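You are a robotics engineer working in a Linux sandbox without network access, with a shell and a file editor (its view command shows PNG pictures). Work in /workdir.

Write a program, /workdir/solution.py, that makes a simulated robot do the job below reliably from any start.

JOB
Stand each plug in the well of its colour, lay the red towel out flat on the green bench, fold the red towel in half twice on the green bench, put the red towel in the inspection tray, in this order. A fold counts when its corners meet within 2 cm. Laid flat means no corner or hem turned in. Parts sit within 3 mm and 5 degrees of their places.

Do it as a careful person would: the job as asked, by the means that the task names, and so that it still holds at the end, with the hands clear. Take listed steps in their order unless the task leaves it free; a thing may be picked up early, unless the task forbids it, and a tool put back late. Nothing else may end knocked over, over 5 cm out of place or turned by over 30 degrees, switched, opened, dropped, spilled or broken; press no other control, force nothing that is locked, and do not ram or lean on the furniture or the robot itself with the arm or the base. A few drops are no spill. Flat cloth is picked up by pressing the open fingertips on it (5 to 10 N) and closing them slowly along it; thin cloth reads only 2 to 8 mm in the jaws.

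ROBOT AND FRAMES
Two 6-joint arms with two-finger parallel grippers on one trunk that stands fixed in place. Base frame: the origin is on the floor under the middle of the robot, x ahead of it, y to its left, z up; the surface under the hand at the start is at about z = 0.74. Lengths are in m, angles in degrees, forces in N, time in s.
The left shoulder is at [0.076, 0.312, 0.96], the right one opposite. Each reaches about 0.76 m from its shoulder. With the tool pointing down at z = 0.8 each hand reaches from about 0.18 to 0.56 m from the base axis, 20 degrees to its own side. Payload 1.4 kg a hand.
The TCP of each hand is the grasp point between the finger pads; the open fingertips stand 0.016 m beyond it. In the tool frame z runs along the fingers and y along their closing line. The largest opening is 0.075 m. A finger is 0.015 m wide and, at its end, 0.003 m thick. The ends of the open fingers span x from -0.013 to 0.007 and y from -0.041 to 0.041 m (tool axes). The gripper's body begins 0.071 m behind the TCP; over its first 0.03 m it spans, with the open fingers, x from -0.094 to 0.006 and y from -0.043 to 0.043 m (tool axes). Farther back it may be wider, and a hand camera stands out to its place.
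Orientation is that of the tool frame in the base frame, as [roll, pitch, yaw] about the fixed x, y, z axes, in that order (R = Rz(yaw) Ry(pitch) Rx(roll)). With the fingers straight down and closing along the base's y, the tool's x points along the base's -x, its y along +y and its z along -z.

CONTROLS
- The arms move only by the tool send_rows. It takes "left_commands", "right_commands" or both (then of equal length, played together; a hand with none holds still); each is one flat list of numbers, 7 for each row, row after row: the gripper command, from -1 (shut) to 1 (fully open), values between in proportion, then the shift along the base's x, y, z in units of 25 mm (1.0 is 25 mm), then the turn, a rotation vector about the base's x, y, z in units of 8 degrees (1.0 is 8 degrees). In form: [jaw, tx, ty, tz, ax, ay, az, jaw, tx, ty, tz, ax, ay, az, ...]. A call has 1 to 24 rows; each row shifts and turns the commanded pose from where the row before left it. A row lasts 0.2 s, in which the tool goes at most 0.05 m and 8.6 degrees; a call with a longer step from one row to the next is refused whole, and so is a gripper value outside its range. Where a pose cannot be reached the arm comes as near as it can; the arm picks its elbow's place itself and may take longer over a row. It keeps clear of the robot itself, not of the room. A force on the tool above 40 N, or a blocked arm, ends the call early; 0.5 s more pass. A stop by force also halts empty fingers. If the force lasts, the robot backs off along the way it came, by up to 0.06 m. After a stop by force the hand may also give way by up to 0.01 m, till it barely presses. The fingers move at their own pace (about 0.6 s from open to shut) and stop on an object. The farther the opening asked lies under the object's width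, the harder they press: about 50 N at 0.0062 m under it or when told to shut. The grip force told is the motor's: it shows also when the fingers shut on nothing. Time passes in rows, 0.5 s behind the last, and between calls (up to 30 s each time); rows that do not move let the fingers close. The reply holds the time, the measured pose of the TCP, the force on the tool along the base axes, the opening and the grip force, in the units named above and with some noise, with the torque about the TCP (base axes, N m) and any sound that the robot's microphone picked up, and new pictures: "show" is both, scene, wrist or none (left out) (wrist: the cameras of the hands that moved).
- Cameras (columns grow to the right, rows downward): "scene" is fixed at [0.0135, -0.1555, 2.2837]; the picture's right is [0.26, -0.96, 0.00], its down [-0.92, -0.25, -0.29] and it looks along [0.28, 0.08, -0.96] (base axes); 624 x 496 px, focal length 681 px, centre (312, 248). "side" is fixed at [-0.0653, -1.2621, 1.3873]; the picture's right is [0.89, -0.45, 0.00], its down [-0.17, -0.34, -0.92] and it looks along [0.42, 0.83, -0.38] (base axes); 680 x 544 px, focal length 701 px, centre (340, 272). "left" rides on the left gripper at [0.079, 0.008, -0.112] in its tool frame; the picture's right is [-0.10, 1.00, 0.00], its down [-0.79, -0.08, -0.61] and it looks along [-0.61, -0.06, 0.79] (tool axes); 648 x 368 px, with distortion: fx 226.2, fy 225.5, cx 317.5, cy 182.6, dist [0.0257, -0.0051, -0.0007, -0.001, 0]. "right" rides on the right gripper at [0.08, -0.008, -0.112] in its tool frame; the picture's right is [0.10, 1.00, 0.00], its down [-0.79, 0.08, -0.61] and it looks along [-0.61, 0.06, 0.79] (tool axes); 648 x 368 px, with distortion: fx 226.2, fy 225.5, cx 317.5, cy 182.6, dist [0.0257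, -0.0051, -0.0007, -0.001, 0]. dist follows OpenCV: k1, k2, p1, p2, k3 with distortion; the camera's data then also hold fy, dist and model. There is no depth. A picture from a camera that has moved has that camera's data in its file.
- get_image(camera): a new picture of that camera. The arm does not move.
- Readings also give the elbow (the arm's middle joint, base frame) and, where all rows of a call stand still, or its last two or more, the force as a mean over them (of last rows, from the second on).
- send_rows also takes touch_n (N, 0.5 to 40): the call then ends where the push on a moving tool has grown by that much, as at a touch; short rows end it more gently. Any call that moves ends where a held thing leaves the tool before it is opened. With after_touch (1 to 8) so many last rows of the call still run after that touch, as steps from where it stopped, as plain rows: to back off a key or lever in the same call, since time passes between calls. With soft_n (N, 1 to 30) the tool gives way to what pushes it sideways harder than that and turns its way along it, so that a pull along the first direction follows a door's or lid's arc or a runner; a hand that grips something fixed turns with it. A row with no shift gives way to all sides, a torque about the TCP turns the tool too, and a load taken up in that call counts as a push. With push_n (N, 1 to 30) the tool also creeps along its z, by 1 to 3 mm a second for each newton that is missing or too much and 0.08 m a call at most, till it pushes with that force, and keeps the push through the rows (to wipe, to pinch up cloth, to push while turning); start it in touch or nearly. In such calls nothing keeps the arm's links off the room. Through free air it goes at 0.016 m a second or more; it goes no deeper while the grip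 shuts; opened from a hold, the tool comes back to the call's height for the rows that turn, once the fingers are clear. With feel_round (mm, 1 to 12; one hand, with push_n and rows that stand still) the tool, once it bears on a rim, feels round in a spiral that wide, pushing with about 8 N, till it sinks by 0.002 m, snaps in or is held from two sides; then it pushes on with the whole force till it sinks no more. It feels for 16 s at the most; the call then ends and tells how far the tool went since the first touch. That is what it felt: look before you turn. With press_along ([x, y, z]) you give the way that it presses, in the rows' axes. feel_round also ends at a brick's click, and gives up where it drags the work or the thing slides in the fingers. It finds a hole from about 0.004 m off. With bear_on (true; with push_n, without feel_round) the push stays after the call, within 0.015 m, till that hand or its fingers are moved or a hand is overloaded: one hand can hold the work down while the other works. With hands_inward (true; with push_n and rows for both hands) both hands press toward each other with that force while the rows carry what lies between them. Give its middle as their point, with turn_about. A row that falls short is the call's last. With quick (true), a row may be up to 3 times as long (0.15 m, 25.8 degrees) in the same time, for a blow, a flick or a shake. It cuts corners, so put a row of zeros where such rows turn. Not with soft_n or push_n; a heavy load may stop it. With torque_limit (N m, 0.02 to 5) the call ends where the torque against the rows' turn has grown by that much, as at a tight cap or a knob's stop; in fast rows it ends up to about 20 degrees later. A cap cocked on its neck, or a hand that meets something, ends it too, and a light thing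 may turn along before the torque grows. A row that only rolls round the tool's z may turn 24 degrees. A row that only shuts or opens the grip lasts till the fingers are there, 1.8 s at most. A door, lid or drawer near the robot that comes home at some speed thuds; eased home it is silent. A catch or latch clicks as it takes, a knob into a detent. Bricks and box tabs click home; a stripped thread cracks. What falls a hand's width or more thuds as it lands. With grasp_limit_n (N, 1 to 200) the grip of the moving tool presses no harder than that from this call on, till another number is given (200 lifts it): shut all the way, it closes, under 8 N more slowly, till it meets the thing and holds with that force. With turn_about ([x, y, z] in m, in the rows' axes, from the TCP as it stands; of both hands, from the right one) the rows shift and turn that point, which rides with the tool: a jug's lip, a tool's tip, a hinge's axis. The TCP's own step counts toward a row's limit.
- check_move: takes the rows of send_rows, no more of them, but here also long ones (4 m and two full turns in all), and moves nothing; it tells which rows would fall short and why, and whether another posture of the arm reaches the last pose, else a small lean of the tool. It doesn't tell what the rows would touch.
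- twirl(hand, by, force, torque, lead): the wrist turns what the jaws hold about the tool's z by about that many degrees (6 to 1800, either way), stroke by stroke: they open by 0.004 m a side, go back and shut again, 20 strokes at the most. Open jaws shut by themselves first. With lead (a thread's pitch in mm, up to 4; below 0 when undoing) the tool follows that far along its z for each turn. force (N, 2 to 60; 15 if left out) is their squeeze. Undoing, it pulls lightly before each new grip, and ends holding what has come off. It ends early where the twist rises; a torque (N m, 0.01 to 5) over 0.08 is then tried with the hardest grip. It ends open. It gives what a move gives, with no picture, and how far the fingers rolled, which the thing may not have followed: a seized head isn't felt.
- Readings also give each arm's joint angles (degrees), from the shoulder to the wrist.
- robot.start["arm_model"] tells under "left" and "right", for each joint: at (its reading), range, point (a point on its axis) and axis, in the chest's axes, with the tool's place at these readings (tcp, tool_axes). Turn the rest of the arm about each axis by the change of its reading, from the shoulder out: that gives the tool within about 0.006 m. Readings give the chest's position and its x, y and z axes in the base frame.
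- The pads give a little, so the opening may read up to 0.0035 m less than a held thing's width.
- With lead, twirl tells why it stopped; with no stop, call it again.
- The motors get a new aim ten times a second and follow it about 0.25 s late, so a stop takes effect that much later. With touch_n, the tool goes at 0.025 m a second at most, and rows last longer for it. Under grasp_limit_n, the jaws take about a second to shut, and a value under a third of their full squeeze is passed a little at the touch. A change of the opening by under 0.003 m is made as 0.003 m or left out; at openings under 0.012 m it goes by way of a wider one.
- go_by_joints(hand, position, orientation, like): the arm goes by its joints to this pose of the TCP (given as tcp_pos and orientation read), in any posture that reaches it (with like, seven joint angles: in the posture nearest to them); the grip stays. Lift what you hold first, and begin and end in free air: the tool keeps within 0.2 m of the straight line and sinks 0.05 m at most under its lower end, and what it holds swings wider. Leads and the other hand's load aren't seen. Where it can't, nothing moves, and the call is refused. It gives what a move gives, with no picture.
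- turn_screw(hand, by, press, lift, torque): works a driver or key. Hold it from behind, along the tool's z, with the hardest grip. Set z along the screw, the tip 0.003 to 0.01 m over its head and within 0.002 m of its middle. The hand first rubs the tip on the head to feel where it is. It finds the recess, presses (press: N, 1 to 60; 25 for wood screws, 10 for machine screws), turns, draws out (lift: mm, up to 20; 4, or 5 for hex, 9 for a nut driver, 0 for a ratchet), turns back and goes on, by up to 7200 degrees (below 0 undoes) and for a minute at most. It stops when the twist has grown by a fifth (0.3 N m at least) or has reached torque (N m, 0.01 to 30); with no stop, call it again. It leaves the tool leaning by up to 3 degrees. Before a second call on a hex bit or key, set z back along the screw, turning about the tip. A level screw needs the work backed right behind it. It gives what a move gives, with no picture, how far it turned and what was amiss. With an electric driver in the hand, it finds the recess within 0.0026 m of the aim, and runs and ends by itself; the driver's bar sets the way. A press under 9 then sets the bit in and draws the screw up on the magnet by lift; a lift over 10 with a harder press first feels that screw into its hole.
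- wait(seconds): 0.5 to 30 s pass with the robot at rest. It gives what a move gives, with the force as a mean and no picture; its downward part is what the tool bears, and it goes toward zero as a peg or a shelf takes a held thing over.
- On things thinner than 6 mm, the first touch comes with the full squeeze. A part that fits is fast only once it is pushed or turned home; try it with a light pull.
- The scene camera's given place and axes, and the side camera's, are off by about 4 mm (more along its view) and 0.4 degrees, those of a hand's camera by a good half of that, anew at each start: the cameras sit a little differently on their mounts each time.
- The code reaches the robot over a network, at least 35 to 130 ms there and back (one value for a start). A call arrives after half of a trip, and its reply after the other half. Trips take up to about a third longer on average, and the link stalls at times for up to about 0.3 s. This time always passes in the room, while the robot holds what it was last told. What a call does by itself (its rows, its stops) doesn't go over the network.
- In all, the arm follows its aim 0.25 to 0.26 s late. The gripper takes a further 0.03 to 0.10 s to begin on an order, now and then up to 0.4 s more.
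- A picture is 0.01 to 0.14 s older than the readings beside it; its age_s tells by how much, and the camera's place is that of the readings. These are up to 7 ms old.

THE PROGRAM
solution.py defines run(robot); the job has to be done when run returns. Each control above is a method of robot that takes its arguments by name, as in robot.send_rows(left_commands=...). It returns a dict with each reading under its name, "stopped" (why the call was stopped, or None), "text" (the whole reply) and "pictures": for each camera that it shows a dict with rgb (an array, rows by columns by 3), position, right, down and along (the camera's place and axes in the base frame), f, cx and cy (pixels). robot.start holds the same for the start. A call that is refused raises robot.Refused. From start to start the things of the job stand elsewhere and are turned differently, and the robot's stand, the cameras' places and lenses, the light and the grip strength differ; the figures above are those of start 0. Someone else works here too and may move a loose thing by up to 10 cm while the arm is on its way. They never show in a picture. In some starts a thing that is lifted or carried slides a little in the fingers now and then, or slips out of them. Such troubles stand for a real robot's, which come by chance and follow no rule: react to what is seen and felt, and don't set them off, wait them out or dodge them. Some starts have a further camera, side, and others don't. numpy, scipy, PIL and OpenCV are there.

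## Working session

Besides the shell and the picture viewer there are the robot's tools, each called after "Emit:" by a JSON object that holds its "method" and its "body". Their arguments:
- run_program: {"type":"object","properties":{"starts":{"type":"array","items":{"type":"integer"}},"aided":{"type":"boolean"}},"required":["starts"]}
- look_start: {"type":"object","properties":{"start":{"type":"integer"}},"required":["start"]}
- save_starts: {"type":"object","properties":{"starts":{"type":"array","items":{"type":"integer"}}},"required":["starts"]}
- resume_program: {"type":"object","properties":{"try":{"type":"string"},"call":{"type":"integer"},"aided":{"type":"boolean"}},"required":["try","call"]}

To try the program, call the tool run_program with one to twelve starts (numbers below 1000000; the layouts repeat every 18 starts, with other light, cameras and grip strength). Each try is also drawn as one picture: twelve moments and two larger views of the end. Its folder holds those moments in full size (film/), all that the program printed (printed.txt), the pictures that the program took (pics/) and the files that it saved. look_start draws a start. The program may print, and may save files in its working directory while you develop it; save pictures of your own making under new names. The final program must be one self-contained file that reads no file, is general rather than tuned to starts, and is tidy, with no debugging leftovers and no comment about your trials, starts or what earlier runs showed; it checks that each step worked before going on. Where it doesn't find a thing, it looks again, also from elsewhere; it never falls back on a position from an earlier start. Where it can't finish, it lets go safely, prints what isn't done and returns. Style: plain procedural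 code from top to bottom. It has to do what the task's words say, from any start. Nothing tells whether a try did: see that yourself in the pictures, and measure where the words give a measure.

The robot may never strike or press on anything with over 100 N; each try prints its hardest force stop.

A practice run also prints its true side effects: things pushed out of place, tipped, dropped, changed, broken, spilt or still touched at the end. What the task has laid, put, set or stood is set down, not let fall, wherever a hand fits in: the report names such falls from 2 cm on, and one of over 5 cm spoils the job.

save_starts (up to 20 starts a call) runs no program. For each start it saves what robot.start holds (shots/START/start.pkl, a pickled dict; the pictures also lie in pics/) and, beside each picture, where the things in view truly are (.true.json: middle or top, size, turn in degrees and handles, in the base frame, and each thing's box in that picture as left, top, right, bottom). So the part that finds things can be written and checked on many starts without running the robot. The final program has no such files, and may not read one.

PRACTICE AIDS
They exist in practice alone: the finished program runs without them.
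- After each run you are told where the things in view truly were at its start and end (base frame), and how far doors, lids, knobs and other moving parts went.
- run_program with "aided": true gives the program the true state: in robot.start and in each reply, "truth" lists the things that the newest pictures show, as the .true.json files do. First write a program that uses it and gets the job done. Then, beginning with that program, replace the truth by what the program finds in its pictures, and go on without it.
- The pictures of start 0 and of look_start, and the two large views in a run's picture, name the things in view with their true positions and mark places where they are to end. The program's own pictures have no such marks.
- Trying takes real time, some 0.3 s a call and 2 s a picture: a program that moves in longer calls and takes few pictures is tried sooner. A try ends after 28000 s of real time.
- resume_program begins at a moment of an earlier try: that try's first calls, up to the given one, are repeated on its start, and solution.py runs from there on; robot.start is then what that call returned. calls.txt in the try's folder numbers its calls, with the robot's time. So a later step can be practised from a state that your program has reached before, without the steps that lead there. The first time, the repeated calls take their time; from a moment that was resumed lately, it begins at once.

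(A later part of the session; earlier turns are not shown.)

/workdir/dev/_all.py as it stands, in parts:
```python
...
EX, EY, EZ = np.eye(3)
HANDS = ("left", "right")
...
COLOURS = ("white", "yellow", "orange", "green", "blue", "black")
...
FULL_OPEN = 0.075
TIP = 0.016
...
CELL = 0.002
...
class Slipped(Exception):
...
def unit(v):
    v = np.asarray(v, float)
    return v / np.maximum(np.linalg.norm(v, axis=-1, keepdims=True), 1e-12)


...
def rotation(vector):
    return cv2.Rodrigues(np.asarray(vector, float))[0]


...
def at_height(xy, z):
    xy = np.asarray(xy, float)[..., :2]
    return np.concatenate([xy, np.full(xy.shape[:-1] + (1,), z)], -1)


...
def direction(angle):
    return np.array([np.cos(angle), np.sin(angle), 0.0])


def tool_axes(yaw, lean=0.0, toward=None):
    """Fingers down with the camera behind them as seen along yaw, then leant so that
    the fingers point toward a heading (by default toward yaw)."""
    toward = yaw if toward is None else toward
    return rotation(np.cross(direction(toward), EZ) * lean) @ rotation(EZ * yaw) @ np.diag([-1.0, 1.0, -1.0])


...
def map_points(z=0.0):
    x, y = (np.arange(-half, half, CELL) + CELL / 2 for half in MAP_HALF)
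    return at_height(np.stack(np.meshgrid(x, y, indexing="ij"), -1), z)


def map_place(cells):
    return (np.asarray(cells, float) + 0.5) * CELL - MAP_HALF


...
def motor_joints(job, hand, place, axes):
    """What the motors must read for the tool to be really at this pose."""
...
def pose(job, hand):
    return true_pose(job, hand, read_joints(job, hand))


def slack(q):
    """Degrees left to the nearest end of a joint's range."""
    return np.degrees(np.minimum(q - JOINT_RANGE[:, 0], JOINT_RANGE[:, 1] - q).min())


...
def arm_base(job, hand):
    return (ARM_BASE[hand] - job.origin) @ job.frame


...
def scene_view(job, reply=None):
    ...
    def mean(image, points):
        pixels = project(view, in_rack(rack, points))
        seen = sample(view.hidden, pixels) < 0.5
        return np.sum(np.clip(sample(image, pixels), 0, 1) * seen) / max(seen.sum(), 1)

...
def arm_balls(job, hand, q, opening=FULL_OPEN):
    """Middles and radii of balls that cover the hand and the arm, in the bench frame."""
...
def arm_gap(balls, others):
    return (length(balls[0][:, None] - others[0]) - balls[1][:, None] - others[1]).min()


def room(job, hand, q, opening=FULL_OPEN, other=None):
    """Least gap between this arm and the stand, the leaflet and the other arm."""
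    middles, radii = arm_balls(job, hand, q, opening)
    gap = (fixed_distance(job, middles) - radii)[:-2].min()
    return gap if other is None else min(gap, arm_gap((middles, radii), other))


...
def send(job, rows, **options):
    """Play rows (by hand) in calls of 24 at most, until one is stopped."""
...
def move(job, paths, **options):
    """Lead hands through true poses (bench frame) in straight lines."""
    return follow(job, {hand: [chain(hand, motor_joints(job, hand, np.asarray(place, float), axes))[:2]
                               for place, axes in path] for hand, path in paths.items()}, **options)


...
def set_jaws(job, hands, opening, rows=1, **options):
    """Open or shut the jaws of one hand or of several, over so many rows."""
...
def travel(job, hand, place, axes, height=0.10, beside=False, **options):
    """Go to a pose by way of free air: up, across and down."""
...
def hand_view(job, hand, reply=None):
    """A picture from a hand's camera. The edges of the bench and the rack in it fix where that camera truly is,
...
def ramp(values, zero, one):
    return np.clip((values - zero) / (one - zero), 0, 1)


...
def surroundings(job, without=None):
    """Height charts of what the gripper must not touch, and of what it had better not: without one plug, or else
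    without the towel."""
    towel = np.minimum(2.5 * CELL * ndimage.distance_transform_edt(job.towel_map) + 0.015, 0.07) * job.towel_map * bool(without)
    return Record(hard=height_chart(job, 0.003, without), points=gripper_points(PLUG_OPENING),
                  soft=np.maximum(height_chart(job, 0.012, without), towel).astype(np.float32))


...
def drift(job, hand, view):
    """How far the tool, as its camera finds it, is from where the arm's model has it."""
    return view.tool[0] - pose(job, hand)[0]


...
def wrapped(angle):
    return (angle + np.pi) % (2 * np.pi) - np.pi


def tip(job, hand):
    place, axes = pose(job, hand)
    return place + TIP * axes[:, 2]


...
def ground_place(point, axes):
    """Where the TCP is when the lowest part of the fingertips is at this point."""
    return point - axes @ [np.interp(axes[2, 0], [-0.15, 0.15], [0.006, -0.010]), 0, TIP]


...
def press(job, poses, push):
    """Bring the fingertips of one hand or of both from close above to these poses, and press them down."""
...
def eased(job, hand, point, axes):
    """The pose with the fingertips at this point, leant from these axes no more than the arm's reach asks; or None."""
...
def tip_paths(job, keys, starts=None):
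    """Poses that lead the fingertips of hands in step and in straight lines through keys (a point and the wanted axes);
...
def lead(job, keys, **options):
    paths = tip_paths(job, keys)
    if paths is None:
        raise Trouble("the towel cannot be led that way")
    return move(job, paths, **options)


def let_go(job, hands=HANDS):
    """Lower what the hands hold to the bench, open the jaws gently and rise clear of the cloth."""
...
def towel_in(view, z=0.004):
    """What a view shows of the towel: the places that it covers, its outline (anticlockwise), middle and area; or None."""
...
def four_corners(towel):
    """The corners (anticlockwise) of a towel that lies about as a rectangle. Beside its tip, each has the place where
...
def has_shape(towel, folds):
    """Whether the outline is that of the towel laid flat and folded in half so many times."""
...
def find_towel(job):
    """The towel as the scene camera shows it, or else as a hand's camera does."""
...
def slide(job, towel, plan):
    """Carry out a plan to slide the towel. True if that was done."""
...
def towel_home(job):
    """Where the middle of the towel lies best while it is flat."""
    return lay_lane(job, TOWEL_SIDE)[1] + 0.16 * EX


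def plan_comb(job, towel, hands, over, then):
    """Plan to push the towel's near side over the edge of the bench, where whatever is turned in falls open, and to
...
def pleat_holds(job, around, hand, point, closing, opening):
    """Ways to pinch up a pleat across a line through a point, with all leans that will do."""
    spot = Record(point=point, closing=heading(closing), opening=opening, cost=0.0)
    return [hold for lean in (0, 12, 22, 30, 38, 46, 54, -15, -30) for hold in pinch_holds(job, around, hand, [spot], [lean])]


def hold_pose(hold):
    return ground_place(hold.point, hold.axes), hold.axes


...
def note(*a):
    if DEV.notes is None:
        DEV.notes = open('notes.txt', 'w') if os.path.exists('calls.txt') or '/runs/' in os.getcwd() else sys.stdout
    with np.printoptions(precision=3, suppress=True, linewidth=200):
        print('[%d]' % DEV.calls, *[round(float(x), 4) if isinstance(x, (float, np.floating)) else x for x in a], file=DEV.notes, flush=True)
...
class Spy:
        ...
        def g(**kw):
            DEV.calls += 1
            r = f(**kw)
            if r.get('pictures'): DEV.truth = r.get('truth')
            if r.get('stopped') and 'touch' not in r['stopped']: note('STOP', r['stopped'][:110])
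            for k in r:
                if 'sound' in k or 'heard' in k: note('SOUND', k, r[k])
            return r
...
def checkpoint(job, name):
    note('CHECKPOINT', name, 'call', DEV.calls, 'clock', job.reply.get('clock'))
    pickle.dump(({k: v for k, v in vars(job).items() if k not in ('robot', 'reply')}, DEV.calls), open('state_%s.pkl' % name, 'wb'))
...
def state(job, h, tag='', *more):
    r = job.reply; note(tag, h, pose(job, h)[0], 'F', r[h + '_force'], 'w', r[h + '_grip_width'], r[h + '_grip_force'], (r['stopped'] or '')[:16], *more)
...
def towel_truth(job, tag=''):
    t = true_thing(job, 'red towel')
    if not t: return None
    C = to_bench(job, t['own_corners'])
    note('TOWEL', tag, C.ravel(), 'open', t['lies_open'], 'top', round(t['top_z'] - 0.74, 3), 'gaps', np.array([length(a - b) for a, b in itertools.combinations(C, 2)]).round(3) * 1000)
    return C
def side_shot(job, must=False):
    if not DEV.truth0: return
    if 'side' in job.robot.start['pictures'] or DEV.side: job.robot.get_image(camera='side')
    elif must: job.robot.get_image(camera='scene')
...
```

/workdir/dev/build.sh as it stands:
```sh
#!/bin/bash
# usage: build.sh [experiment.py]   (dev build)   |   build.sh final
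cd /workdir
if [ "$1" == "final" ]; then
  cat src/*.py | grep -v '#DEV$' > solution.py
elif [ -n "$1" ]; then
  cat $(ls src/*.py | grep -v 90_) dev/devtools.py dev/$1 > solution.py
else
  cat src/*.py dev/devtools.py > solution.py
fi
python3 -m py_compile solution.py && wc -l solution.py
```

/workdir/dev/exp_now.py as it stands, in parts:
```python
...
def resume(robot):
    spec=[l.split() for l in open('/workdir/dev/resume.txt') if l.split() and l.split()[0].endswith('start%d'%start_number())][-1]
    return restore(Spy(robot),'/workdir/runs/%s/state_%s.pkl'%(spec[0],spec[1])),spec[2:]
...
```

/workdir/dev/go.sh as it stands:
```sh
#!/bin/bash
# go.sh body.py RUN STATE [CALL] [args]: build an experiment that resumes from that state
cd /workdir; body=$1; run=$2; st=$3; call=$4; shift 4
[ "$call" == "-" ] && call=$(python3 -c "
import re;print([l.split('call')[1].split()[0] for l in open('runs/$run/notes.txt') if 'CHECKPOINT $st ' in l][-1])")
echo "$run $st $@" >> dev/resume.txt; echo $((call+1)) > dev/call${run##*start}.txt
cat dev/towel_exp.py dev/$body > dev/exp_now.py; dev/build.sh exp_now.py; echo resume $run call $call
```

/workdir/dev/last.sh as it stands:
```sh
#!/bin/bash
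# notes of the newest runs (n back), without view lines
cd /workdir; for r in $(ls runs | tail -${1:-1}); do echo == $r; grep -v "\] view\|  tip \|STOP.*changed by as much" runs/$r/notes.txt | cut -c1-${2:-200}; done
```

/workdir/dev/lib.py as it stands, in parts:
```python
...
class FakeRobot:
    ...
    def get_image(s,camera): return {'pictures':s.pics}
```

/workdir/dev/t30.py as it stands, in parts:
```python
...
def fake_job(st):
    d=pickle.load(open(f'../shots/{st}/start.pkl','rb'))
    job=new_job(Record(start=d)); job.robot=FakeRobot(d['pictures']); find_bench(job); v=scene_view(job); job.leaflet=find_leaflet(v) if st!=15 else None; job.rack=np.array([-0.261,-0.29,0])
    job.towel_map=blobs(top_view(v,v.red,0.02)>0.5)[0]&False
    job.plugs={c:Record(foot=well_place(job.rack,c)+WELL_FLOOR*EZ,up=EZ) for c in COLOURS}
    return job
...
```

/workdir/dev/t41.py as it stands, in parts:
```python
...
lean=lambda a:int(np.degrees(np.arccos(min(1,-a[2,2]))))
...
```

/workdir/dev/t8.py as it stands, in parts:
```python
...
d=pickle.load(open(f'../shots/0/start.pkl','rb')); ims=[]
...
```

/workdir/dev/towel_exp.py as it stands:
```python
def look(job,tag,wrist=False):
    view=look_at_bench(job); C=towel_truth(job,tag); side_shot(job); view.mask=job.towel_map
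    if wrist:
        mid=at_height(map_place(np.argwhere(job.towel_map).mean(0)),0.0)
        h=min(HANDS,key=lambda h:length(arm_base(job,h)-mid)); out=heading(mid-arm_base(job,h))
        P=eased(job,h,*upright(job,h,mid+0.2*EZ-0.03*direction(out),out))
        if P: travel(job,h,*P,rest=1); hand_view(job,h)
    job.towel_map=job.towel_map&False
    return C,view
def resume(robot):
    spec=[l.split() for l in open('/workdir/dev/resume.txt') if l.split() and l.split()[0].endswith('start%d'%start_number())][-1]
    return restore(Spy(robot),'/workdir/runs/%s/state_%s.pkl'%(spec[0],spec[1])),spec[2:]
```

View /workdir/dev/a.png

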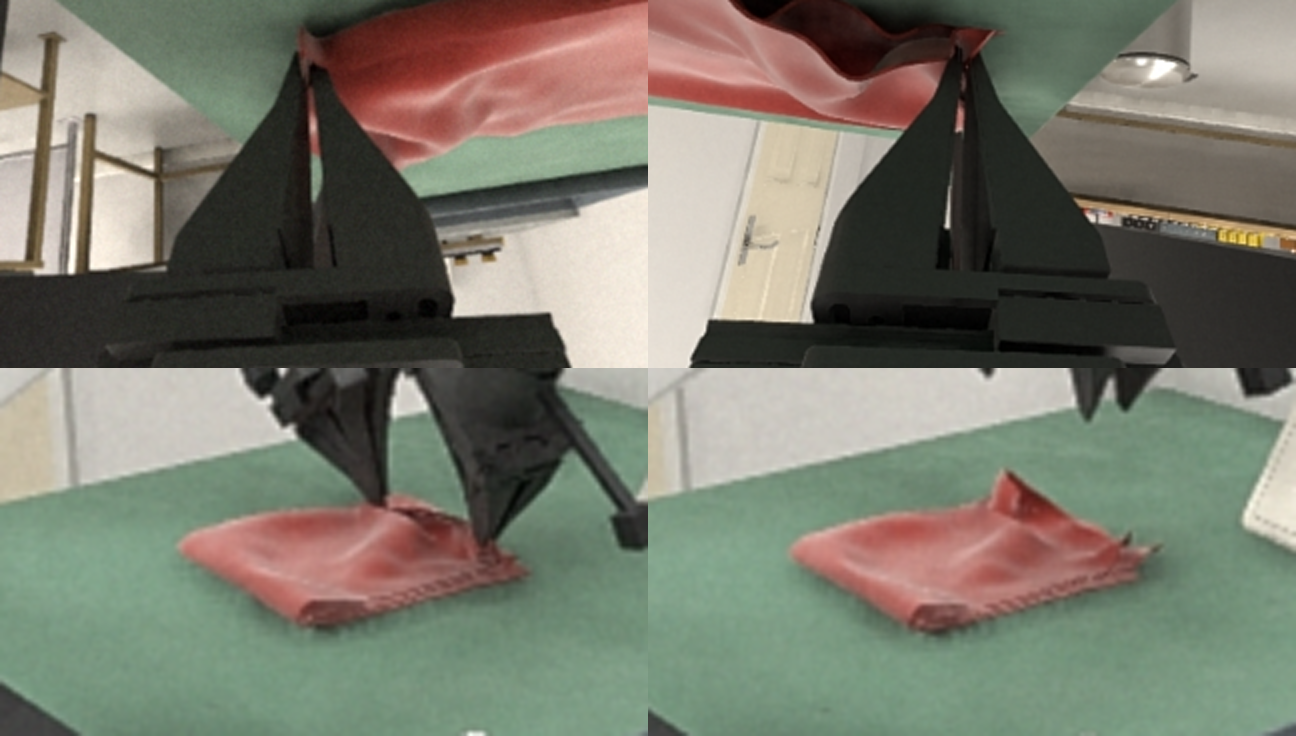

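```bash
cd /workdir; cat > dev/t14_body.py <<'E'
def shots(job,tag,wrist=False):
    side_shot(job,True); towel_truth(job,tag)
    if wrist: [job.robot.get_image(camera=h) for h in HANDS]
def corner_fold_plan(job,towel,g):
    around=surroundings(job); C=four_corners(towel)
    k=int(np.argmax([c.meeting[0]+d.meeting[0] for c,d in zip(C,C[1:]+C[:1])])); fr,fl,nl,nr=[C[(k+i)%4].meeting for i in range(4)]
    op=g('op',38)/1000; ang=np.radians(g('ang',0)); a=g('a',8)/1000; per={}; goals={}; closings={}
    for hand,(c,mate,low,lowmate),b in zip(HANDS,((fl,fr,nl,nr),(fr,fl,nr,nl)),(g('bl',24)/1000,g('br',28)/1000)):
        u,v=unit(low-c),unit(mate-c); closings[hand]=closing=np.cos(ang)*v+np.sin(ang)*u
        per[hand]=pleat_holds(job,around,hand,c+a*u+b*v-closing*op/2,closing,op)
        goals[hand]=c+a*u+b*v,low-(a+g('short',0)/1000)*u+b*unit(lowmate-low)
    plans=[]
    for holds in itertools.product(*per.values()):
        keys={}
        for h in holds:
            s,e=goals[h.hand]; lean0=np.arccos(-h.axes[2,2]); turn=0
            keys[h.hand]=[(at_height(s,0.03),h.axes)]+[(at_height(s+(e-s)*(1-np.cos(t))/2,g('z',10)/1000+g('H',120)/1000*np.sin(t)),tool_axes(h.yaw,lean0*np.sign(direction(h.yaw)@h.axes[:,2])*np.interp(t,[0,np.pi],[1,g('keep',0.3)]))) for t in np.radians([25,50,70,90,110,130,155,180])]
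        gap=arm_gap(*[arm_balls(job,h.hand,motor_joints(job,h.hand,*hold_pose(h)),op) for h in holds])
        if gap>0.008: plans.append(Record(cost=sum(h.cost for h in holds)+8*ramp(gap,0.04,0.012),holds=holds,keys=keys,closings=closings,gap=gap))
    return next((p for p in sorted(plans,key=lambda p:p.cost)[:30] if tip_paths(job,p.keys,{h.hand:hold_pose(h) for h in p.holds})),None)
def run(robot):
    job,args=resume(robot); A=dict(a.split('=') for a in args); g=lambda k,d: float(A.get(k,d))
    towel=towel_in(scene_view(job)); plan=corner_fold_plan(job,towel,g); op=g('op',38)/1000; push=g('push',8)
    note('plan',plan.cost,plan.gap,[(h.point,round(np.degrees(wrapped(h.yaw))),h.axes[:,2]) for h in plan.holds])
    poses={}; mid=(plan.holds[0].point+plan.holds[1].point)/2
    for hold in plan.holds:
        place,axes=hold_pose(hold); axes=rotation(np.cross(plan.closings[hold.hand],EZ)*g('dip',0.07))@axes; place=ground_place(hold.point,axes); job.arms[hold.hand].opening=op
        travel(job,hold.hand,place+0.06*EZ+0.03*unit(place-mid)*[0,1,0],axes,beside=bool(poses),rest=1)
        poses[hold.hand]=place-at_height(drift(job,hold.hand,hand_view(job,hold.hand)),0.0),axes
    press(job,poses,push)
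    widths=np.r_[np.arange(op,0.008,-g('step',6)/1000),0,0]
    send(job,{h:[[2*w/FULL_OPEN-1,*job.frame@plan.closings[h]*g('creep',0.5)*-c/0.025,0,0,0] for w,c in zip(widths[1:],np.diff(widths))] for h in HANDS},push_n=push,press_along=[0,0,-1])
    set_jaws(job,HANDS,0.0,grasp_limit_n=g('grip',40)); [state(job,h,'shut',tip(job,h)) for h in HANDS]
    shots(job,'shut',True); keys=plan.keys
    lead(job,{h:keys[h][:5] for h in HANDS},speed=0.08,rest=1); [state(job,h,'top') for h in HANDS]; shots(job,'top')
    lead(job,{h:keys[h][5:] for h in HANDS},speed=0.08,rest=1); [state(job,h,'laid',tip(job,h),keys[h][-1][0]) for h in HANDS]; shots(job,'laid',True)
    set_jaws(job,HANDS,g('rel',20)/1000,rows=2); ends={h:pose(job,h) for h in HANDS}
    out={h:plan.closings[h]*[1,-1,0] for h in HANDS}
    move(job,{h:[(p+g('wipe',25)/1000*out[h]+r*EZ,a) for r in (0.003,0.10)] for h,(p,a) in ends.items()},speed=0.06); shots(job,'end')
    if g('comb',1):
        towel=find_towel(job); has_shape(towel,2); checkpoint(job,'q')
        plans=[plan_comb(job,towel,[h],g('over',40)/1000,[]) for h in HANDS]
        slide(job,towel,min(filter(None,plans),key=lambda p:p.cost)); let_go(job); towel=find_towel(job); has_shape(towel,2)
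E
cat > dev/t44.py <<'E'
from t41 import *
exec(open('t14_body.py').read())
def rect(mid,yaw,a,b):
    P=map_points(); L=(P-mid)@rotation(EZ*yaw); cov=(np.abs(L[...,0])<a/2)&(np.abs(L[...,1])<b/2)
    pts=at_height(map_place(np.argwhere(cov)),0.0); border=cv2.findContours(cov.astype(np.uint8),cv2.RETR_EXTERNAL,cv2.CHAIN_APPROX_NONE)[0][0][:,0,::-1]
    return Record(covered=cov,points=pts,outline=at_height(map_place(border),0.0),middle=pts.mean(0),area=len(pts)*CELL**2)
for st in map(int,sys.argv[1:]):
    job=fake_job(st); job.seated=set(COLOURS); H=towel_home(job); print(st,H,job.leaflet.foot,[arm_base(job,h)[:2] for h in HANDS])
    for dx in (-0.015,0.005):
        for A in ({},{'ang':45,'a':17,'bl':17,'br':19}):
            p=corner_fold_plan(job,rect(H+dx*EX,0,0.352,0.176),lambda k,d:A.get(k,d))
            print('  ',dx,A.get('ang',0),p and (round(p.cost,1),round(p.gap,3),[(int(np.degrees(wrapped(h.yaw))),lean(h.axes)) for h in p.holds]))
E
cd dev; time python3 t44.py 5 0 6 14 17 2>&1 | cut -c1-200 | tail -30
```

```text
5 [-0.155  0.187  0.   ] [ 0.103 -0.082  0.   ] [array([-0.533,  0.487]), array([-0.537, -0.113])]
   -0.015 0 None
   -0.015 45 None
   0.005 0 None
   0.005 45 None
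0 [-0.155  0.06   0.   ] [ 0.103 -0.043  0.   ] [array([-0.481,  0.33 ]), array([-0.484, -0.27 ])]
   -0.015 0 None
   -0.015 45 None
   0.005 0 None
   0.005 45 None
6 [-0.12   0.076  0.   ] [0.101 0.006 0.   ] [array([-0.432,  0.376]), array([-0.434, -0.224])]
   -0.015 0 None
   -0.015 45 None
   0.005 0 None
   0.005 45 None
14 [-0.155  0.06   0.   ] [ 0.114 -0.03   0.   ] [array([-0.482,  0.12 ]), array([-0.479, -0.48 ])]
   -0.015 0 None
   -0.015 45 None
   0.005 0 None
   0.005 45 None
17 [-0.155  0.127  0.   ] [ 0.052 -0.032  0.   ] [array([-0.593,  0.427]), array([-0.593, -0.173])]
   -0.015 0 None
   -0.015 45 None
   0.005 0 None
   0.005 45 None
real	0m11.896s
user	0m11.941s
sys	0m0.204s
```

```bash
cd /workdir/dev; cat > t45.py <<'E'
import sys; sts=sys.argv[1:]; sys.argv=sys.argv[:1]
exec(open('t44.py').read())
for st in map(int,sts):
    job=fake_job(st); job.seated=set(COLOURS); H=towel_home(job); around=surroundings(job); print(st)
    for dx in (-0.02,-0.05):
      for ang in (0,20,45,70,90):
        hs=[pleat_holds(job,around,h,H+np.array([dx+0.176-0.008,s*0.083,0]),np.cos(np.radians(ang))*-s*EY-np.sin(np.radians(ang))*EX,0.038) for h,s in zip(HANDS,(1,-1))]
        gaps=[arm_gap(*[arm_balls(job,h.hand,motor_joints(job,h.hand,*hold_pose(h)),0.038) for h in p]) for p in itertools.product(*hs)]
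        print('  ',dx,ang,[[(int(np.degrees(wrapped(x.yaw))),lean(x.axes),round(float(x.cost))) for x in h] for h in hs],round(max(gaps+[-1]),3))
E
python3 t45.py 5 0 17 2>&1 | cut -c1-330
```

```text
5
   -0.02 0 [[(0, 29, 3), (0, 38, 5), (0, 46, 7)], [(0, 29, 3), (0, 38, 5), (0, 46, 7)]] 0.054
   -0.02 20 [[(-20, 29, 3), (-20, 38, 4), (-20, 46, 7)], [(20, 29, 3), (20, 38, 4), (20, 46, 7)]] 0.064
   -0.02 45 [[(-45, 29, 3), (-45, 38, 5), (-45, 46, 7)], [(45, 29, 3), (45, 38, 5), (45, 46, 7)]] 0.074
   -0.02 70 [[(-70, 29, 9), (-70, 38, 5), (-70, 46, 7)], [(70, 29, 10), (70, 38, 5), (70, 46, 7)]] 0.092
   -0.02 90 [[(-90, 46, 15), (90, 29, 11)], []] -1
   -0.05 0 [[(0, 21, 2), (0, 29, 3), (0, 38, 5), (0, 46, 7)], [(0, 21, 7), (0, 29, 3), (0, 38, 5), (0, 46, 7)]] 0.055
   -0.05 20 [[(-20, 21, 2), (-20, 29, 3), (-20, 38, 5), (-20, 46, 7)], [(20, 21, 2), (20, 29, 3), (20, 38, 5), (20, 46, 7)]] 0.064
   -0.05 45 [[(-45, 21, 2), (-45, 29, 3), (-45, 38, 5), (-45, 46, 7)], [(45, 21, 7), (45, 29, 3), (45, 38, 5), (45, 46, 7)]] 0.074
   -0.05 70 [[(-70, 21, 7), (-70, 29, 3), (-70, 38, 5), (-70, 46, 7)], [(70, 21, 8), (70, 29, 3), (70, 38, 5), (70, 46, 7)]] 0.092
   -0.05 90 [[(-90, 29, 9), (-90, 38, 5), (-90, 46, 8), (90, 14, 7), (90, 29, 4)], [(90, 29, 10), (90, 38, 5), (90, 46, 8), (-90, 14, 7), (-90, 29, 4)]] 0.111
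0
   -0.02 0 [[(0, 11, 6), (0, 21, 2), (0, 29, 3), (0, 38, 5), (0, 46, 7)], [(0, 21, 2), (0, 29, 3), (0, 38, 5), (0, 46, 7)]] 0.06
   -0.02 20 [[(-20, 11, 5), (-20, 21, 2), (-20, 29, 3), (-20, 38, 4), (-20, 46, 7)], [(20, 21, 2), (20, 29, 3), (20, 38, 5), (20, 46, 7)]] 0.064
   -0.02 45 [[(-45, 11, 6), (-45, 21, 2), (-45, 29, 3), (-45, 38, 5), (-45, 46, 7)], [(45, 21, 2), (45, 29, 3), (45, 38, 5)]] 0.063
   -0.02 70 [[(-70, 11, 6), (-70, 21, 2), (-70, 29, 3), (-70, 38, 5), (-70, 46, 7)], [(70, 21, 7), (70, 29, 3), (70, 38, 5)]] 0.078
   -0.02 90 [[(90, 0, 6), (-90, 11, 7), (-90, 21, 2), (-90, 29, 4), (-90, 38, 5), (-90, 46, 8), (90, 14, 2), (90, 29, 4)], [(90, 21, 9), (90, 29, 4), (90, 38, 5), (-90, 14, 8), (-90, 29, 5)]] 0.107
   -0.05 0 [[(0, 11, 1), (0, 21, 2), (0, 29, 3), (0, 38, 5), (0, 46, 7)], [(0, 11, 6), (0, 21, 2), (0, 29, 3), (0, 38, 5), (0, 46, 7)]] 0.06
   -0.05 20 [[(-20, 11, 0), (-20, 21, 2), (-20, 29, 3), (-20, 38, 5), (-20, 46, 7)], [(20, 11, 6), (20, 21, 2), (20, 29, 3), (20, 38, 5), (20, 46, 7)]] 0.064
   -0.05 45 [[(-45, 11, 1), (-45, 21, 2), (-45, 29, 3), (-45, 38, 5), (-45, 46, 7)], [(45, 11, 6), (45, 21, 2), (45, 29, 3), (45, 38, 5)]] 0.063
   -0.05 70 [[(-70, 0, 7), (-70, 11, 1), (-70, 21, 2), (-70, 29, 3), (-70, 38, 5), (-70, 46, 7)], [(70, 11, 6), (70, 21, 2), (70, 29, 3), (70, 38, 5)]] 0.078
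   -0.05 90 [[(90, 0, 2), (-90, 0, 6), (-90, 11, 1), (90, 11, 3), (-90, 21, 2), (-90, 29, 4), (-90, 38, 5), (-90, 46, 8), (90, 14, 2), (90, 29, 4)], [(-90, 0, 3), (90, 11, 6), (90, 21, 2), (90, 29, 4), (90, 38, 5), (-90, 14, 3), (-90, 29, 5)]] 0.107
17
   -0.02 0 [[(0, 38, 10), (0, 46, 7)], [(0, 38, 10), (0, 46, 7)]] 0.052
   -0.02 20 [[(-20, 38, 4), (-20, 46, 7)], [(20, 38, 4), (20, 46, 7)]] 0.065
   -0.02 45 [[(-45, 38, 11), (-45, 46, 7)], [(45, 38, 11), (45, 46, 7)]] 0.074
   -0.02 70 [[], []] -1
   -0.02 90 [[], []] -1
   -0.05 0 [[(0, 29, 10), (0, 38, 5), (0, 46, 7)], [(0, 29, 10), (0, 38, 5), (0, 46, 7)]] 0.054
   -0.05 20 [[(-20, 29, 8), (-20, 38, 4), (-20, 46, 7)], [(20, 29, 8), (20, 38, 4), (20, 46, 7)]] 0.065
   -0.05 45 [[(-45, 29, 11), (-45, 38, 5), (-45, 46, 7)], [(45, 29, 11), (45, 38, 5), (45, 46, 7)]] 0.074
   -0.05 70 [[(-70, 38, 13), (-70, 46, 7)], [(70, 38, 13), (70, 46, 7)]] 0.092
   -0.05 90 [[], []] -1
```

```bash
cd /workdir/dev; cat > t45.py <<'E'
import sys; sts=sys.argv[1:]; sys.argv=sys.argv[:1]
exec(open('t44.py').read())
for st in map(int,sts):
    job=fake_job(st); job.seated=set(COLOURS); H=towel_home(job); print(st)
    for x in (-0.30,-0.315,-0.33,-0.345):
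      for ang in (0,45):
        o=[]
        for h,s in zip(HANDS,(1,-1)):
          for ln in (-15,0,10,20):
            ax=tool_axes(-s*np.radians(ang),np.radians(ln)); pt=np.array([x,H[1]+s*0.064,0.01]); q=motor_joints(job,h,pt-TIP*ax[:,2],ax)
            o.append((ln,round(slack(q)),round(1000*room(job,h,q,0.01)),eased(job,h,pt,ax) is not None))
        print('  ',x,ang,o)
    p=rect(H-0.015*EX,0,0.352,0.176); print([c.meeting.round(3) for c in four_corners(p)])
E
python3 t45.py 5 0 2>&1 | cut -c1-230
```

```text
5
   -0.3 0 [(-15, 36, 68, True), (0, 53, 27, True), (10, 56, 0, True), (20, 48, -21, True), (-15, 36, 69, True), (0, 52, 28, True), (10, 57, 1, True), (20, 49, -20, True)]
   -0.3 45 [(-15, 29, 81, True), (0, 51, 49, True), (10, 56, 30, True), (20, 44, 15, True), (-15, 29, 82, True), (0, 51, 51, True), (10, 57, 32, True), (20, 45, 17, True)]
   -0.315 0 [(-15, 39, 55, True), (0, 54, 15, True), (10, 53, -12, True), (20, 46, -28, True), (-15, 38, 56, True), (0, 54, 16, True), (10, 54, -12, True), (20, 46, -28, True)]
   -0.315 45 [(-15, 31, 67, True), (0, 53, 35, True), (10, 53, 15, True), (20, 41, 0, True), (-15, 31, 68, True), (0, 52, 37, True), (10, 54, 17, True), (20, 42, 2, True)]
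   -0.33 0 [(-15, 41, 43, True), (0, 56, 5, True), (10, 51, -17, True), (20, 43, -28, True), (-15, 40, 44, True), (0, 55, 6, True), (10, 52, -17, True), (20, 44, -28, True)]
   -0.33 45 [(-15, 33, 54, True), (0, 54, 22, True), (10, 51, 0, True), (20, 39, -15, True), (-15, 32, 55, True), (0, 54, 24, True), (10, 51, 2, True), (20, 40, -13, True)]
   -0.345 0 [(-15, 43, 32, True), (0, 56, 0, True), (10, 48, -17, True), (20, 41, -28, True), (-15, 42, 33, True), (0, 57, 0, True), (10, 49, -17, True), (20, 42, -28, True)]
   -0.345 45 [(-15, 35, 42, True), (0, 55, 10, True), (10, 48, -13, True), (20, 37, -28, True), (-15, 34, 43, True), (0, 55, 12, True), (10, 49, -11, True), (20, 37, -28, True)]
[array([0.006, 0.275, 0.   ]), array([-0.346,  0.275,  0.   ]), array([-0.346,  0.099,  0.   ]), array([0.006, 0.099, 0.   ])]
0
   -0.3 0 [(-15, 45, 28, True), (0, 49, 0, True), (10, 41, -17, True), (20, 34, -28, True), (-15, 41, 29, True), (0, 55, 1, True), (10, 54, -16, True), (20, 48, -28, True)]
   -0.3 45 [(-15, 39, 37, True), (0, 53, 6, True), (10, 41, -17, True), (20, 30, -28, True), (-15, 31, 38, True), (0, 52, 7, True), (10, 54, -16, True), (20, 42, -28, True)]
   -0.315 0 [(-15, 47, 20, True), (0, 46, 0, True), (10, 39, -17, True), (20, 32, -28, True), (-15, 43, 21, True), (0, 56, 1, True), (10, 52, -16, True), (20, 46, -28, True)]
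   -0.315 45 [(-15, 40, 27, True), (0, 50, -1, True), (10, 39, -18, True), (20, 28, -28, True), (-15, 33, 28, True), (0, 53, 1, True), (10, 52, -17, True), (20, 40, -28, True)]
   -0.33 0 [(-15, 49, 17, True), (0, 44, 0, True), (10, 37, -17, True), (20, 31, -28, True), (-15, 45, 18, True), (0, 57, 1, True), (10, 50, -16, True), (20, 45, -28, True)]
   -0.33 45 [(-15, 42, 20, True), (0, 48, -1, True), (10, 37, -18, True), (20, 26, -28, True), (-15, 34, 21, True), (0, 55, 0, True), (10, 50, -17, True), (20, 39, -28, True)]
   -0.345 0 [(-15, 51, 17, True), (0, 41, 0, True), (10, 35, -17, True), (20, 29, -28, True), (-15, 46, 18, True), (0, 54, 1, True), (10, 48, -16, True), (20, 43, -28, True)]
   -0.345 45 [(-15, 43, 17, True), (0, 45, -1, True), (10, 35, -18, True), (20, 24, -28, True), (-15, 36, 18, True), (0, 55, 0, True), (10, 48, -17, True), (20, 37, -28, True)]
[array([0.006, 0.149, 0.   ]), array([-0.346,  0.149,  0.   ]), array([-0.346, -0.027,  0.   ]), array([ 0.006, -0.027,  0.   ])]
```

```bash
cd /workdir/dev; python3 - <<'P'
s=open('t14_body.py').read()
s=s.replace("lean0*np.sign(direction(h.yaw)@h.axes[:,2])*np.interp(t,[0,np.pi],[1,g('keep',0.3)])","np.interp(t,[0.4,2.7],[lean0*np.sign(direction(h.yaw)@h.axes[:,2]),np.radians(g('endlean',-12))])")
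open('t14_body.py','w').write(s)
P
python3 t44.py 5 0 17 2>&1 | cut -c1-200 | tail -30; grep -n "def ramp" -A4 ../src/*.py; cat t41.py | head -20
```

```text
5 [-0.155  0.187  0.   ] [ 0.103 -0.082  0.   ] [array([-0.533,  0.487]), array([-0.537, -0.113])]
   -0.015 0 None
   -0.015 45 None
   0.005 0 None
   0.005 45 None
0 [-0.155  0.06   0.   ] [ 0.103 -0.043  0.   ] [array([-0.481,  0.33 ]), array([-0.484, -0.27 ])]
   -0.015 0 None
   -0.015 45 None
   0.005 0 None
   0.005 45 None
17 [-0.155  0.127  0.   ] [ 0.052 -0.032  0.   ] [array([-0.593,  0.427]), array([-0.593, -0.173])]
   -0.015 0 None
   -0.015 45 None
   0.005 0 None
   0.005 45 None
../src/55_handles.py:5:def ramp(values, zero, one):
../src/55_handles.py-6-    return np.clip((values - zero) / (one - zero), 0, 1)
../src/55_handles.py-7-
../src/55_handles.py-8-
../src/55_handles.py-9-def handle_shades(view):
from t30 import *
import time,sys
def rect(mid,half,yaw=0.0):
    P=map_points(); Lc=(P-at_height(mid,0))@rotation(EZ*yaw); cov=np.all(np.abs(Lc[...,:2])<half,-1)
    border=cv2.findContours(cov.astype(np.uint8),cv2.RETR_EXTERNAL,cv2.CHAIN_APPROX_NONE)[0][0][:,0,::-1]
    return Record(covered=cov,points=P[cov],outline=at_height(map_place(border),0.0),middle=P[cov].mean(0),area=cov.sum()*CELL**2)
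lean=lambda a:int(np.degrees(np.arccos(min(1,-a[2,2]))))
def ss(p): return p and (round(float(p.cost),1),[(h[0],int(np.degrees(wrapped(tool_yaw(P[0][1])))),int(np.degrees(wrapped(tool_yaw(P[-1][1])-tool_yaw(P[0][1])))),[lean(s[1]) for s in P[::max(1,len(P)//6)]],len(P)) for h,P in p.paths.items()])
def sc(job,p): return p and (round(float(p.cost),1),[(h.hand[0],int(np.degrees(wrapped(h.yaw))),[lean(eased(job,h.hand,*k)[1]) for k in p.keys[h.hand][::2]+p.keys[h.hand][-1:]]) for h in p.holds])
if __name__=='__main__':
  for st in map(int,sys.argv[1:]):
    job=fake_job(st); job.seated=set(COLOURS); H=towel_home(job); near=lay_lane(job,0.352)[1]; L=0.352; t=time.time()
    print(st,'comb',ss(plan_comb(job,rect(near+0.15*EX,[0.16,L/2]),HANDS,0.05,[(H+L/2*EX,0.0)])))
    print('   F1',sc(job,plan_fold(job,rect(H,[L/2,L/2]),0)))
    p=plan_turn(job,rect(near+0.135*EX,[L/4,L/2])); print('   turn',ss(p))
    if p:
        P=p.paths; d=P['left'][-1][0]+TIP*P['left'][-1][1][:,2]-P['right'][-1][0]-TIP*P['right'][-1][1][:,2]; yaw=heading(d)-np.pi/2
        print('   F2',round(np.degrees(yaw)),sc(job,plan_fold(job,rect(H-0.015*EX,[L/4,L/2],yaw),1)))
    print('   entry',ss(plan_entry(job,rect(near+0.135*EX,[L/4,L/4]))))
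    print('   tray',sc(job,plan_tray(job,rect(in_rack(job.rack,[TRAY_AHEAD,TRAY_HALF+0.09+L/4,0]),[L/4,L/4]))),round(time.time()-t))
```

```bash
cd /workdir/dev; cat > t45.py <<'E'
import sys; sts=sys.argv[1:]; sys.argv=sys.argv[:1]
exec(open('t44.py').read())
tp=tip_paths; n=[0]
def tip_paths(job,keys,starts):
    n[0]+=1
    if n[0]<2:
        for i in range(len(keys['left'])):
            P={h:eased(job,h,*keys[h][i]) for h in HANDS}
            print(i,[keys[h][i][0].round(3) for h in HANDS],[P[h] and lean(P[h][1]) for h in HANDS],all(P.values()) and round(arm_gap(*[arm_balls(job,h,motor_joints(job,h,*P[h]),0.01) for h in HANDS]),3))
    return tp(job,keys,starts)
job=fake_job(5); job.seated=set(COLOURS); H=towel_home(job)
print(corner_fold_plan(job,rect(H-0.015*EX,0,0.352,0.176),lambda k,d:d),n)
E
python3 t45.py 2>&1 | cut -c1-230
```

```text
0 [array([-0.002,  0.251,  0.03 ]), array([-0.002,  0.127,  0.03 ])] [29, 33] 0.006
1 [array([-0.017,  0.251,  0.061]), array([-0.017,  0.127,  0.061])] [29, 29] -0.001
2 [array([-0.062,  0.251,  0.102]), array([-0.062,  0.127,  0.102])] [21, 25] 0.003
3 [array([-0.112,  0.251,  0.123]), array([-0.112,  0.127,  0.123])] [14, 14] -0.008
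4 [array([-0.17 ,  0.251,  0.13 ]), array([-0.17 ,  0.127,  0.13 ])] [8, 8] -0.013
5 [array([-0.227,  0.251,  0.123]), array([-0.227,  0.127,  0.123])] [2, 2] -0.018
6 [array([-0.278,  0.251,  0.102]), array([-0.278,  0.127,  0.102])] [4, 4] -0.023
7 [array([-0.322,  0.251,  0.061]), array([-0.322,  0.127,  0.061])] [11, 11] -0.026
8 [array([-0.338,  0.251,  0.01 ]), array([-0.338,  0.127,  0.01 ])] [11, 11] -0.029
None [9]
```

```bash
cd /workdir/dev; python3 - <<'P'
s=open('t14_body.py').read()
s=s.replace("np.sin(t)),tool_axes(","np.sin(t)),splay@tool_axes(").replace("turn=0\n","splay=rotation(np.cross(unit(mid-s),EZ)*np.radians(g('splay',14)))\n").replace("(at_height(s,0.03),h.axes)","(at_height(s,0.03),splay@h.axes)").replace("    plans=[]\n","    plans=[]; mid=(goals['left'][0]+goals['right'][0])/2\n")
open('t14_body.py','w').write(s)
P
python3 t45.py | cut -c1-150 | head -10;  python3 t44.py 5 0 6 14 17 2>&1 | cut -c1-200 | tail -30
```

```text
0 [array([-0.002,  0.251,  0.03 ]), array([-0.002,  0.127,  0.03 ])] [32, 32] 0.063
1 [array([-0.017,  0.251,  0.061]), array([-0.017,  0.127,  0.061])] [32, 32] 0.063
2 [array([-0.062,  0.251,  0.102]), array([-0.062,  0.127,  0.102])] [25, 25] 0.064
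3 [array([-0.112,  0.251,  0.123]), array([-0.112,  0.127,  0.123])] [20, 20] 0.064
4 [array([-0.17 ,  0.251,  0.13 ]), array([-0.17 ,  0.127,  0.13 ])] [16, 16] 0.062
5 [array([-0.227,  0.251,  0.123]), array([-0.227,  0.127,  0.123])] [14, 14] 0.06
6 [array([-0.278,  0.251,  0.102]), array([-0.278,  0.127,  0.102])] [14, 14] 0.057
7 [array([-0.322,  0.251,  0.061]), array([-0.322,  0.127,  0.061])] [18, 18] 0.053
8 [array([-0.338,  0.251,  0.01 ]), array([-0.338,  0.127,  0.01 ])] [18, 18] 0.052
namespace(cost=np.float64(6.187154736782718), holds=(namespace(point=array([-0.002,  0.27 ,  0.   ]), closing=np.float64(-1.5707963267948966), opening
5 [-0.155  0.187  0.   ] [ 0.103 -0.082  0.   ] [array([-0.533,  0.487]), array([-0.537, -0.113])]
   -0.015 0 (np.float64(6.2), np.float64(0.041), [(0, 29), (0, 29)])
   -0.015 45 None
   0.005 0 (np.float64(9.6), np.float64(0.043), [(0, 38), (0, 38)])
   0.005 45 None
0 [-0.155  0.06   0.   ] [ 0.103 -0.043  0.   ] [array([-0.481,  0.33 ]), array([-0.484, -0.27 ])]
   -0.015 0 (np.float64(4.9), np.float64(0.04), [(0, 21), (0, 29)])
   -0.015 45 None
   0.005 0 (np.float64(4.9), np.float64(0.042), [(0, 21), (0, 29)])
   0.005 45 None
6 [-0.12   0.076  0.   ] [0.101 0.006 0.   ] [array([-0.432,  0.376]), array([-0.434, -0.224])]
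   -0.015 0 (np.float64(5.4), np.float64(0.038), [(0, 29), (0, 21)])
   -0.015 45 None
   0.005 0 (np.float64(6.7), np.float64(0.04), [(0, 29), (0, 21)])
   0.005 45 None
14 [-0.155  0.06   0.   ] [ 0.114 -0.03   0.   ] [array([-0.482,  0.12 ]), array([-0.479, -0.48 ])]
   -0.015 0 None
   -0.015 45 None
   0.005 0 None
   0.005 45 None
17 [-0.155  0.127  0.   ] [ 0.052 -0.032  0.   ] [array([-0.593,  0.427]), array([-0.593, -0.173])]
   -0.015 0 (np.float64(13.8), np.float64(0.047), [(0, 46), (0, 46)])
   -0.015 45 None
   0.005 0 (np.float64(13.8), np.float64(0.047), [(0, 46), (0, 46)])
   0.005 45 None
```

```bash
cd /workdir; dev/go.sh t14_body.py 039_start5 f2 420 ang=0
```

```text
2439 solution.py
resume 039_start5 call 420
```

Emit:
{"method": "resume_program", "body": {"try": "039_start5", "call": 420, "aided": true}}

```text
start 5: the program ran to its end; ended at 755 s after 46 calls; force stops 0; side effects: none; picture: runs/051_start5/film.png
truly, at the start (base frame, m): white setting plug middle [0.359, 0.187, 0.768], turned -33.0 degrees; yellow setting plug middle [0.316, 0.2, 0.768], turned -112.0 degrees; orange setting plug middle [0.542, 0.149, 0.768], turned 27.0 degrees; green setting plug middle [0.463, 0.13, 0.768], turned -95.0 degrees; blue setting plug middle [0.477, 0.247, 0.768], turned -91.0 degrees; black setting plug middle [0.356, 0.131, 0.768], turned -125.0 degrees; red towel middle [0.462, -0.087, 0.76], its own corners [[0.484, -0.096, 0.741], [0.523, -0.2, 0.755], [0.392, -0.033, 0.741], [0.467, 0.024, 0.741]], 21% lying open; green bench top [0.598, -0.18, 0.74], turned -90.0 degrees; inspection tray top [0.497, -0.47, 0.744], turned -90.0 degrees; inspection tray middle [0.458, -0.47, 0.752], turned -90.0 degrees
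truly, at the end (base frame, m): white setting plug middle [0.344, -0.368, 0.776], turned -136.0 degrees; yellow setting plug middle [0.344, -0.408, 0.776], turned -105.0 degrees; orange setting plug middle [0.344, -0.448, 0.776], turned -92.0 degrees; green setting plug middle [0.344, -0.488, 0.776], turned 58.0 degrees; blue setting plug middle [0.344, -0.528, 0.776], turned 134.0 degrees; black setting plug middle [0.344, -0.568, 0.776], turned -46.0 degrees; red towel middle [0.351, 0.005, 0.744], its own corners [[0.218, -0.036, 0.693], [0.436, 0.052, 0.754], [0.282, -0.067, 0.741], [0.291, -0.083, 0.741]], 29% lying open; green bench top [0.598, -0.18, 0.74], turned -90.0 degrees; inspection tray top [0.497, -0.47, 0.744], turned -90.0 degrees
```

```bash
cd /workdir; dev/last.sh 1 230; python3 dev/tw.py 1 side,scene,left,right 5 300 3 >/dev/null
```

```text
== 051_start5
[422] plan 6.1276 0.0452 [(array([0.003, 0.262, 0.   ]), -2, array([ 0.5  , -0.018, -0.866])), (array([-0.003,  0.104,  0.   ]), -2, array([ 0.5  , -0.018, -0.866]))]
[436] shut left [0.011 0.24  0.018] F [0.9, -0.3, 8.5] w 0.002 35.4  [0.02  0.239 0.004]
[436] shut right [0.006 0.123 0.016] F [-0.6, 0.3, 7.3] w 0.0022 35.7  [0.015 0.124 0.003]
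[437] TOWEL shut [ 0.015  0.12   0.008  0.021  0.112  0.    -0.335  0.103  0.001 -0.321  0.091  0.001] open 0.48 top 0.021 gaps [ 13. 350. 337. 356. 343.  18.]
[441] top left [-0.179  0.253  0.134] F [3.0, -1.3, 0.1] w 0.002 35.1 
[441] top right [-0.184  0.119  0.133] F [3.2, 2.3, -1.3] w 0.0022 35.5 
[442] TOWEL top [-0.182  0.119  0.119 -0.118  0.257  0.001 -0.336  0.103  0.001 -0.322  0.091  0.001] open 0.29 top 0.14 gaps [193. 195. 185. 267. 263.  18.]
[443] laid left [-0.333  0.253  0.028] F [-0.3, 0.5, 2.4] w 0.002 35.0  [-0.337  0.249  0.013] [-0.337  0.25   0.01 ]
[443] laid right [-0.335  0.126  0.028] F [-0.4, -0.3, 0.8] w 0.0022 35.7  [-0.339  0.13   0.013] [-0.34   0.129  0.01 ]
[444] TOWEL laid [-0.338  0.126  0.015 -0.218  0.256  0.017 -0.338  0.103  0.001 -0.324  0.09   0.001] open 0.23 top 0.041 gaps [177.  27.  41. 195. 198.  19.]
[449] TOWEL end [-0.366  0.125 -0.086 -0.223  0.264  0.014 -0.348  0.115  0.001 -0.335  0.101  0.001] open 0.23 top 0.023 gaps [223.  89.  95. 195. 198.  19.]
[452] TOWEL look [-0.365  0.125 -0.086 -0.223  0.264  0.014 -0.348  0.115  0.001 -0.335  0.101  0.001] open 0.23 top 0.023 gaps [222.  89.  95. 195. 198.  19.]
[453] SHAPE 2 0.221 [146.797 153.438 182.525 198.797] 22.3292
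[453] CHECKPOINT q call 453 clock 734.3
[456]   wrong 0.6
[459] slide 0.0 {'left': np.float64(0.004747056135500652)}
[460] slid left [-0.243  0.211  0.021] F [-2.2, 0.8, 4.9] w 0.0697 0.1 
[465] TOWEL look [-0.38   0.144 -0.047 -0.162  0.232  0.014 -0.316  0.113  0.001 -0.307  0.097  0.001] open 0.29 top 0.029 gaps [243.  86.  99. 195. 199.  18.]
[466] SHAPE 2 0.277 [153.587 190.487 200.918 207.206] 23.2214
```

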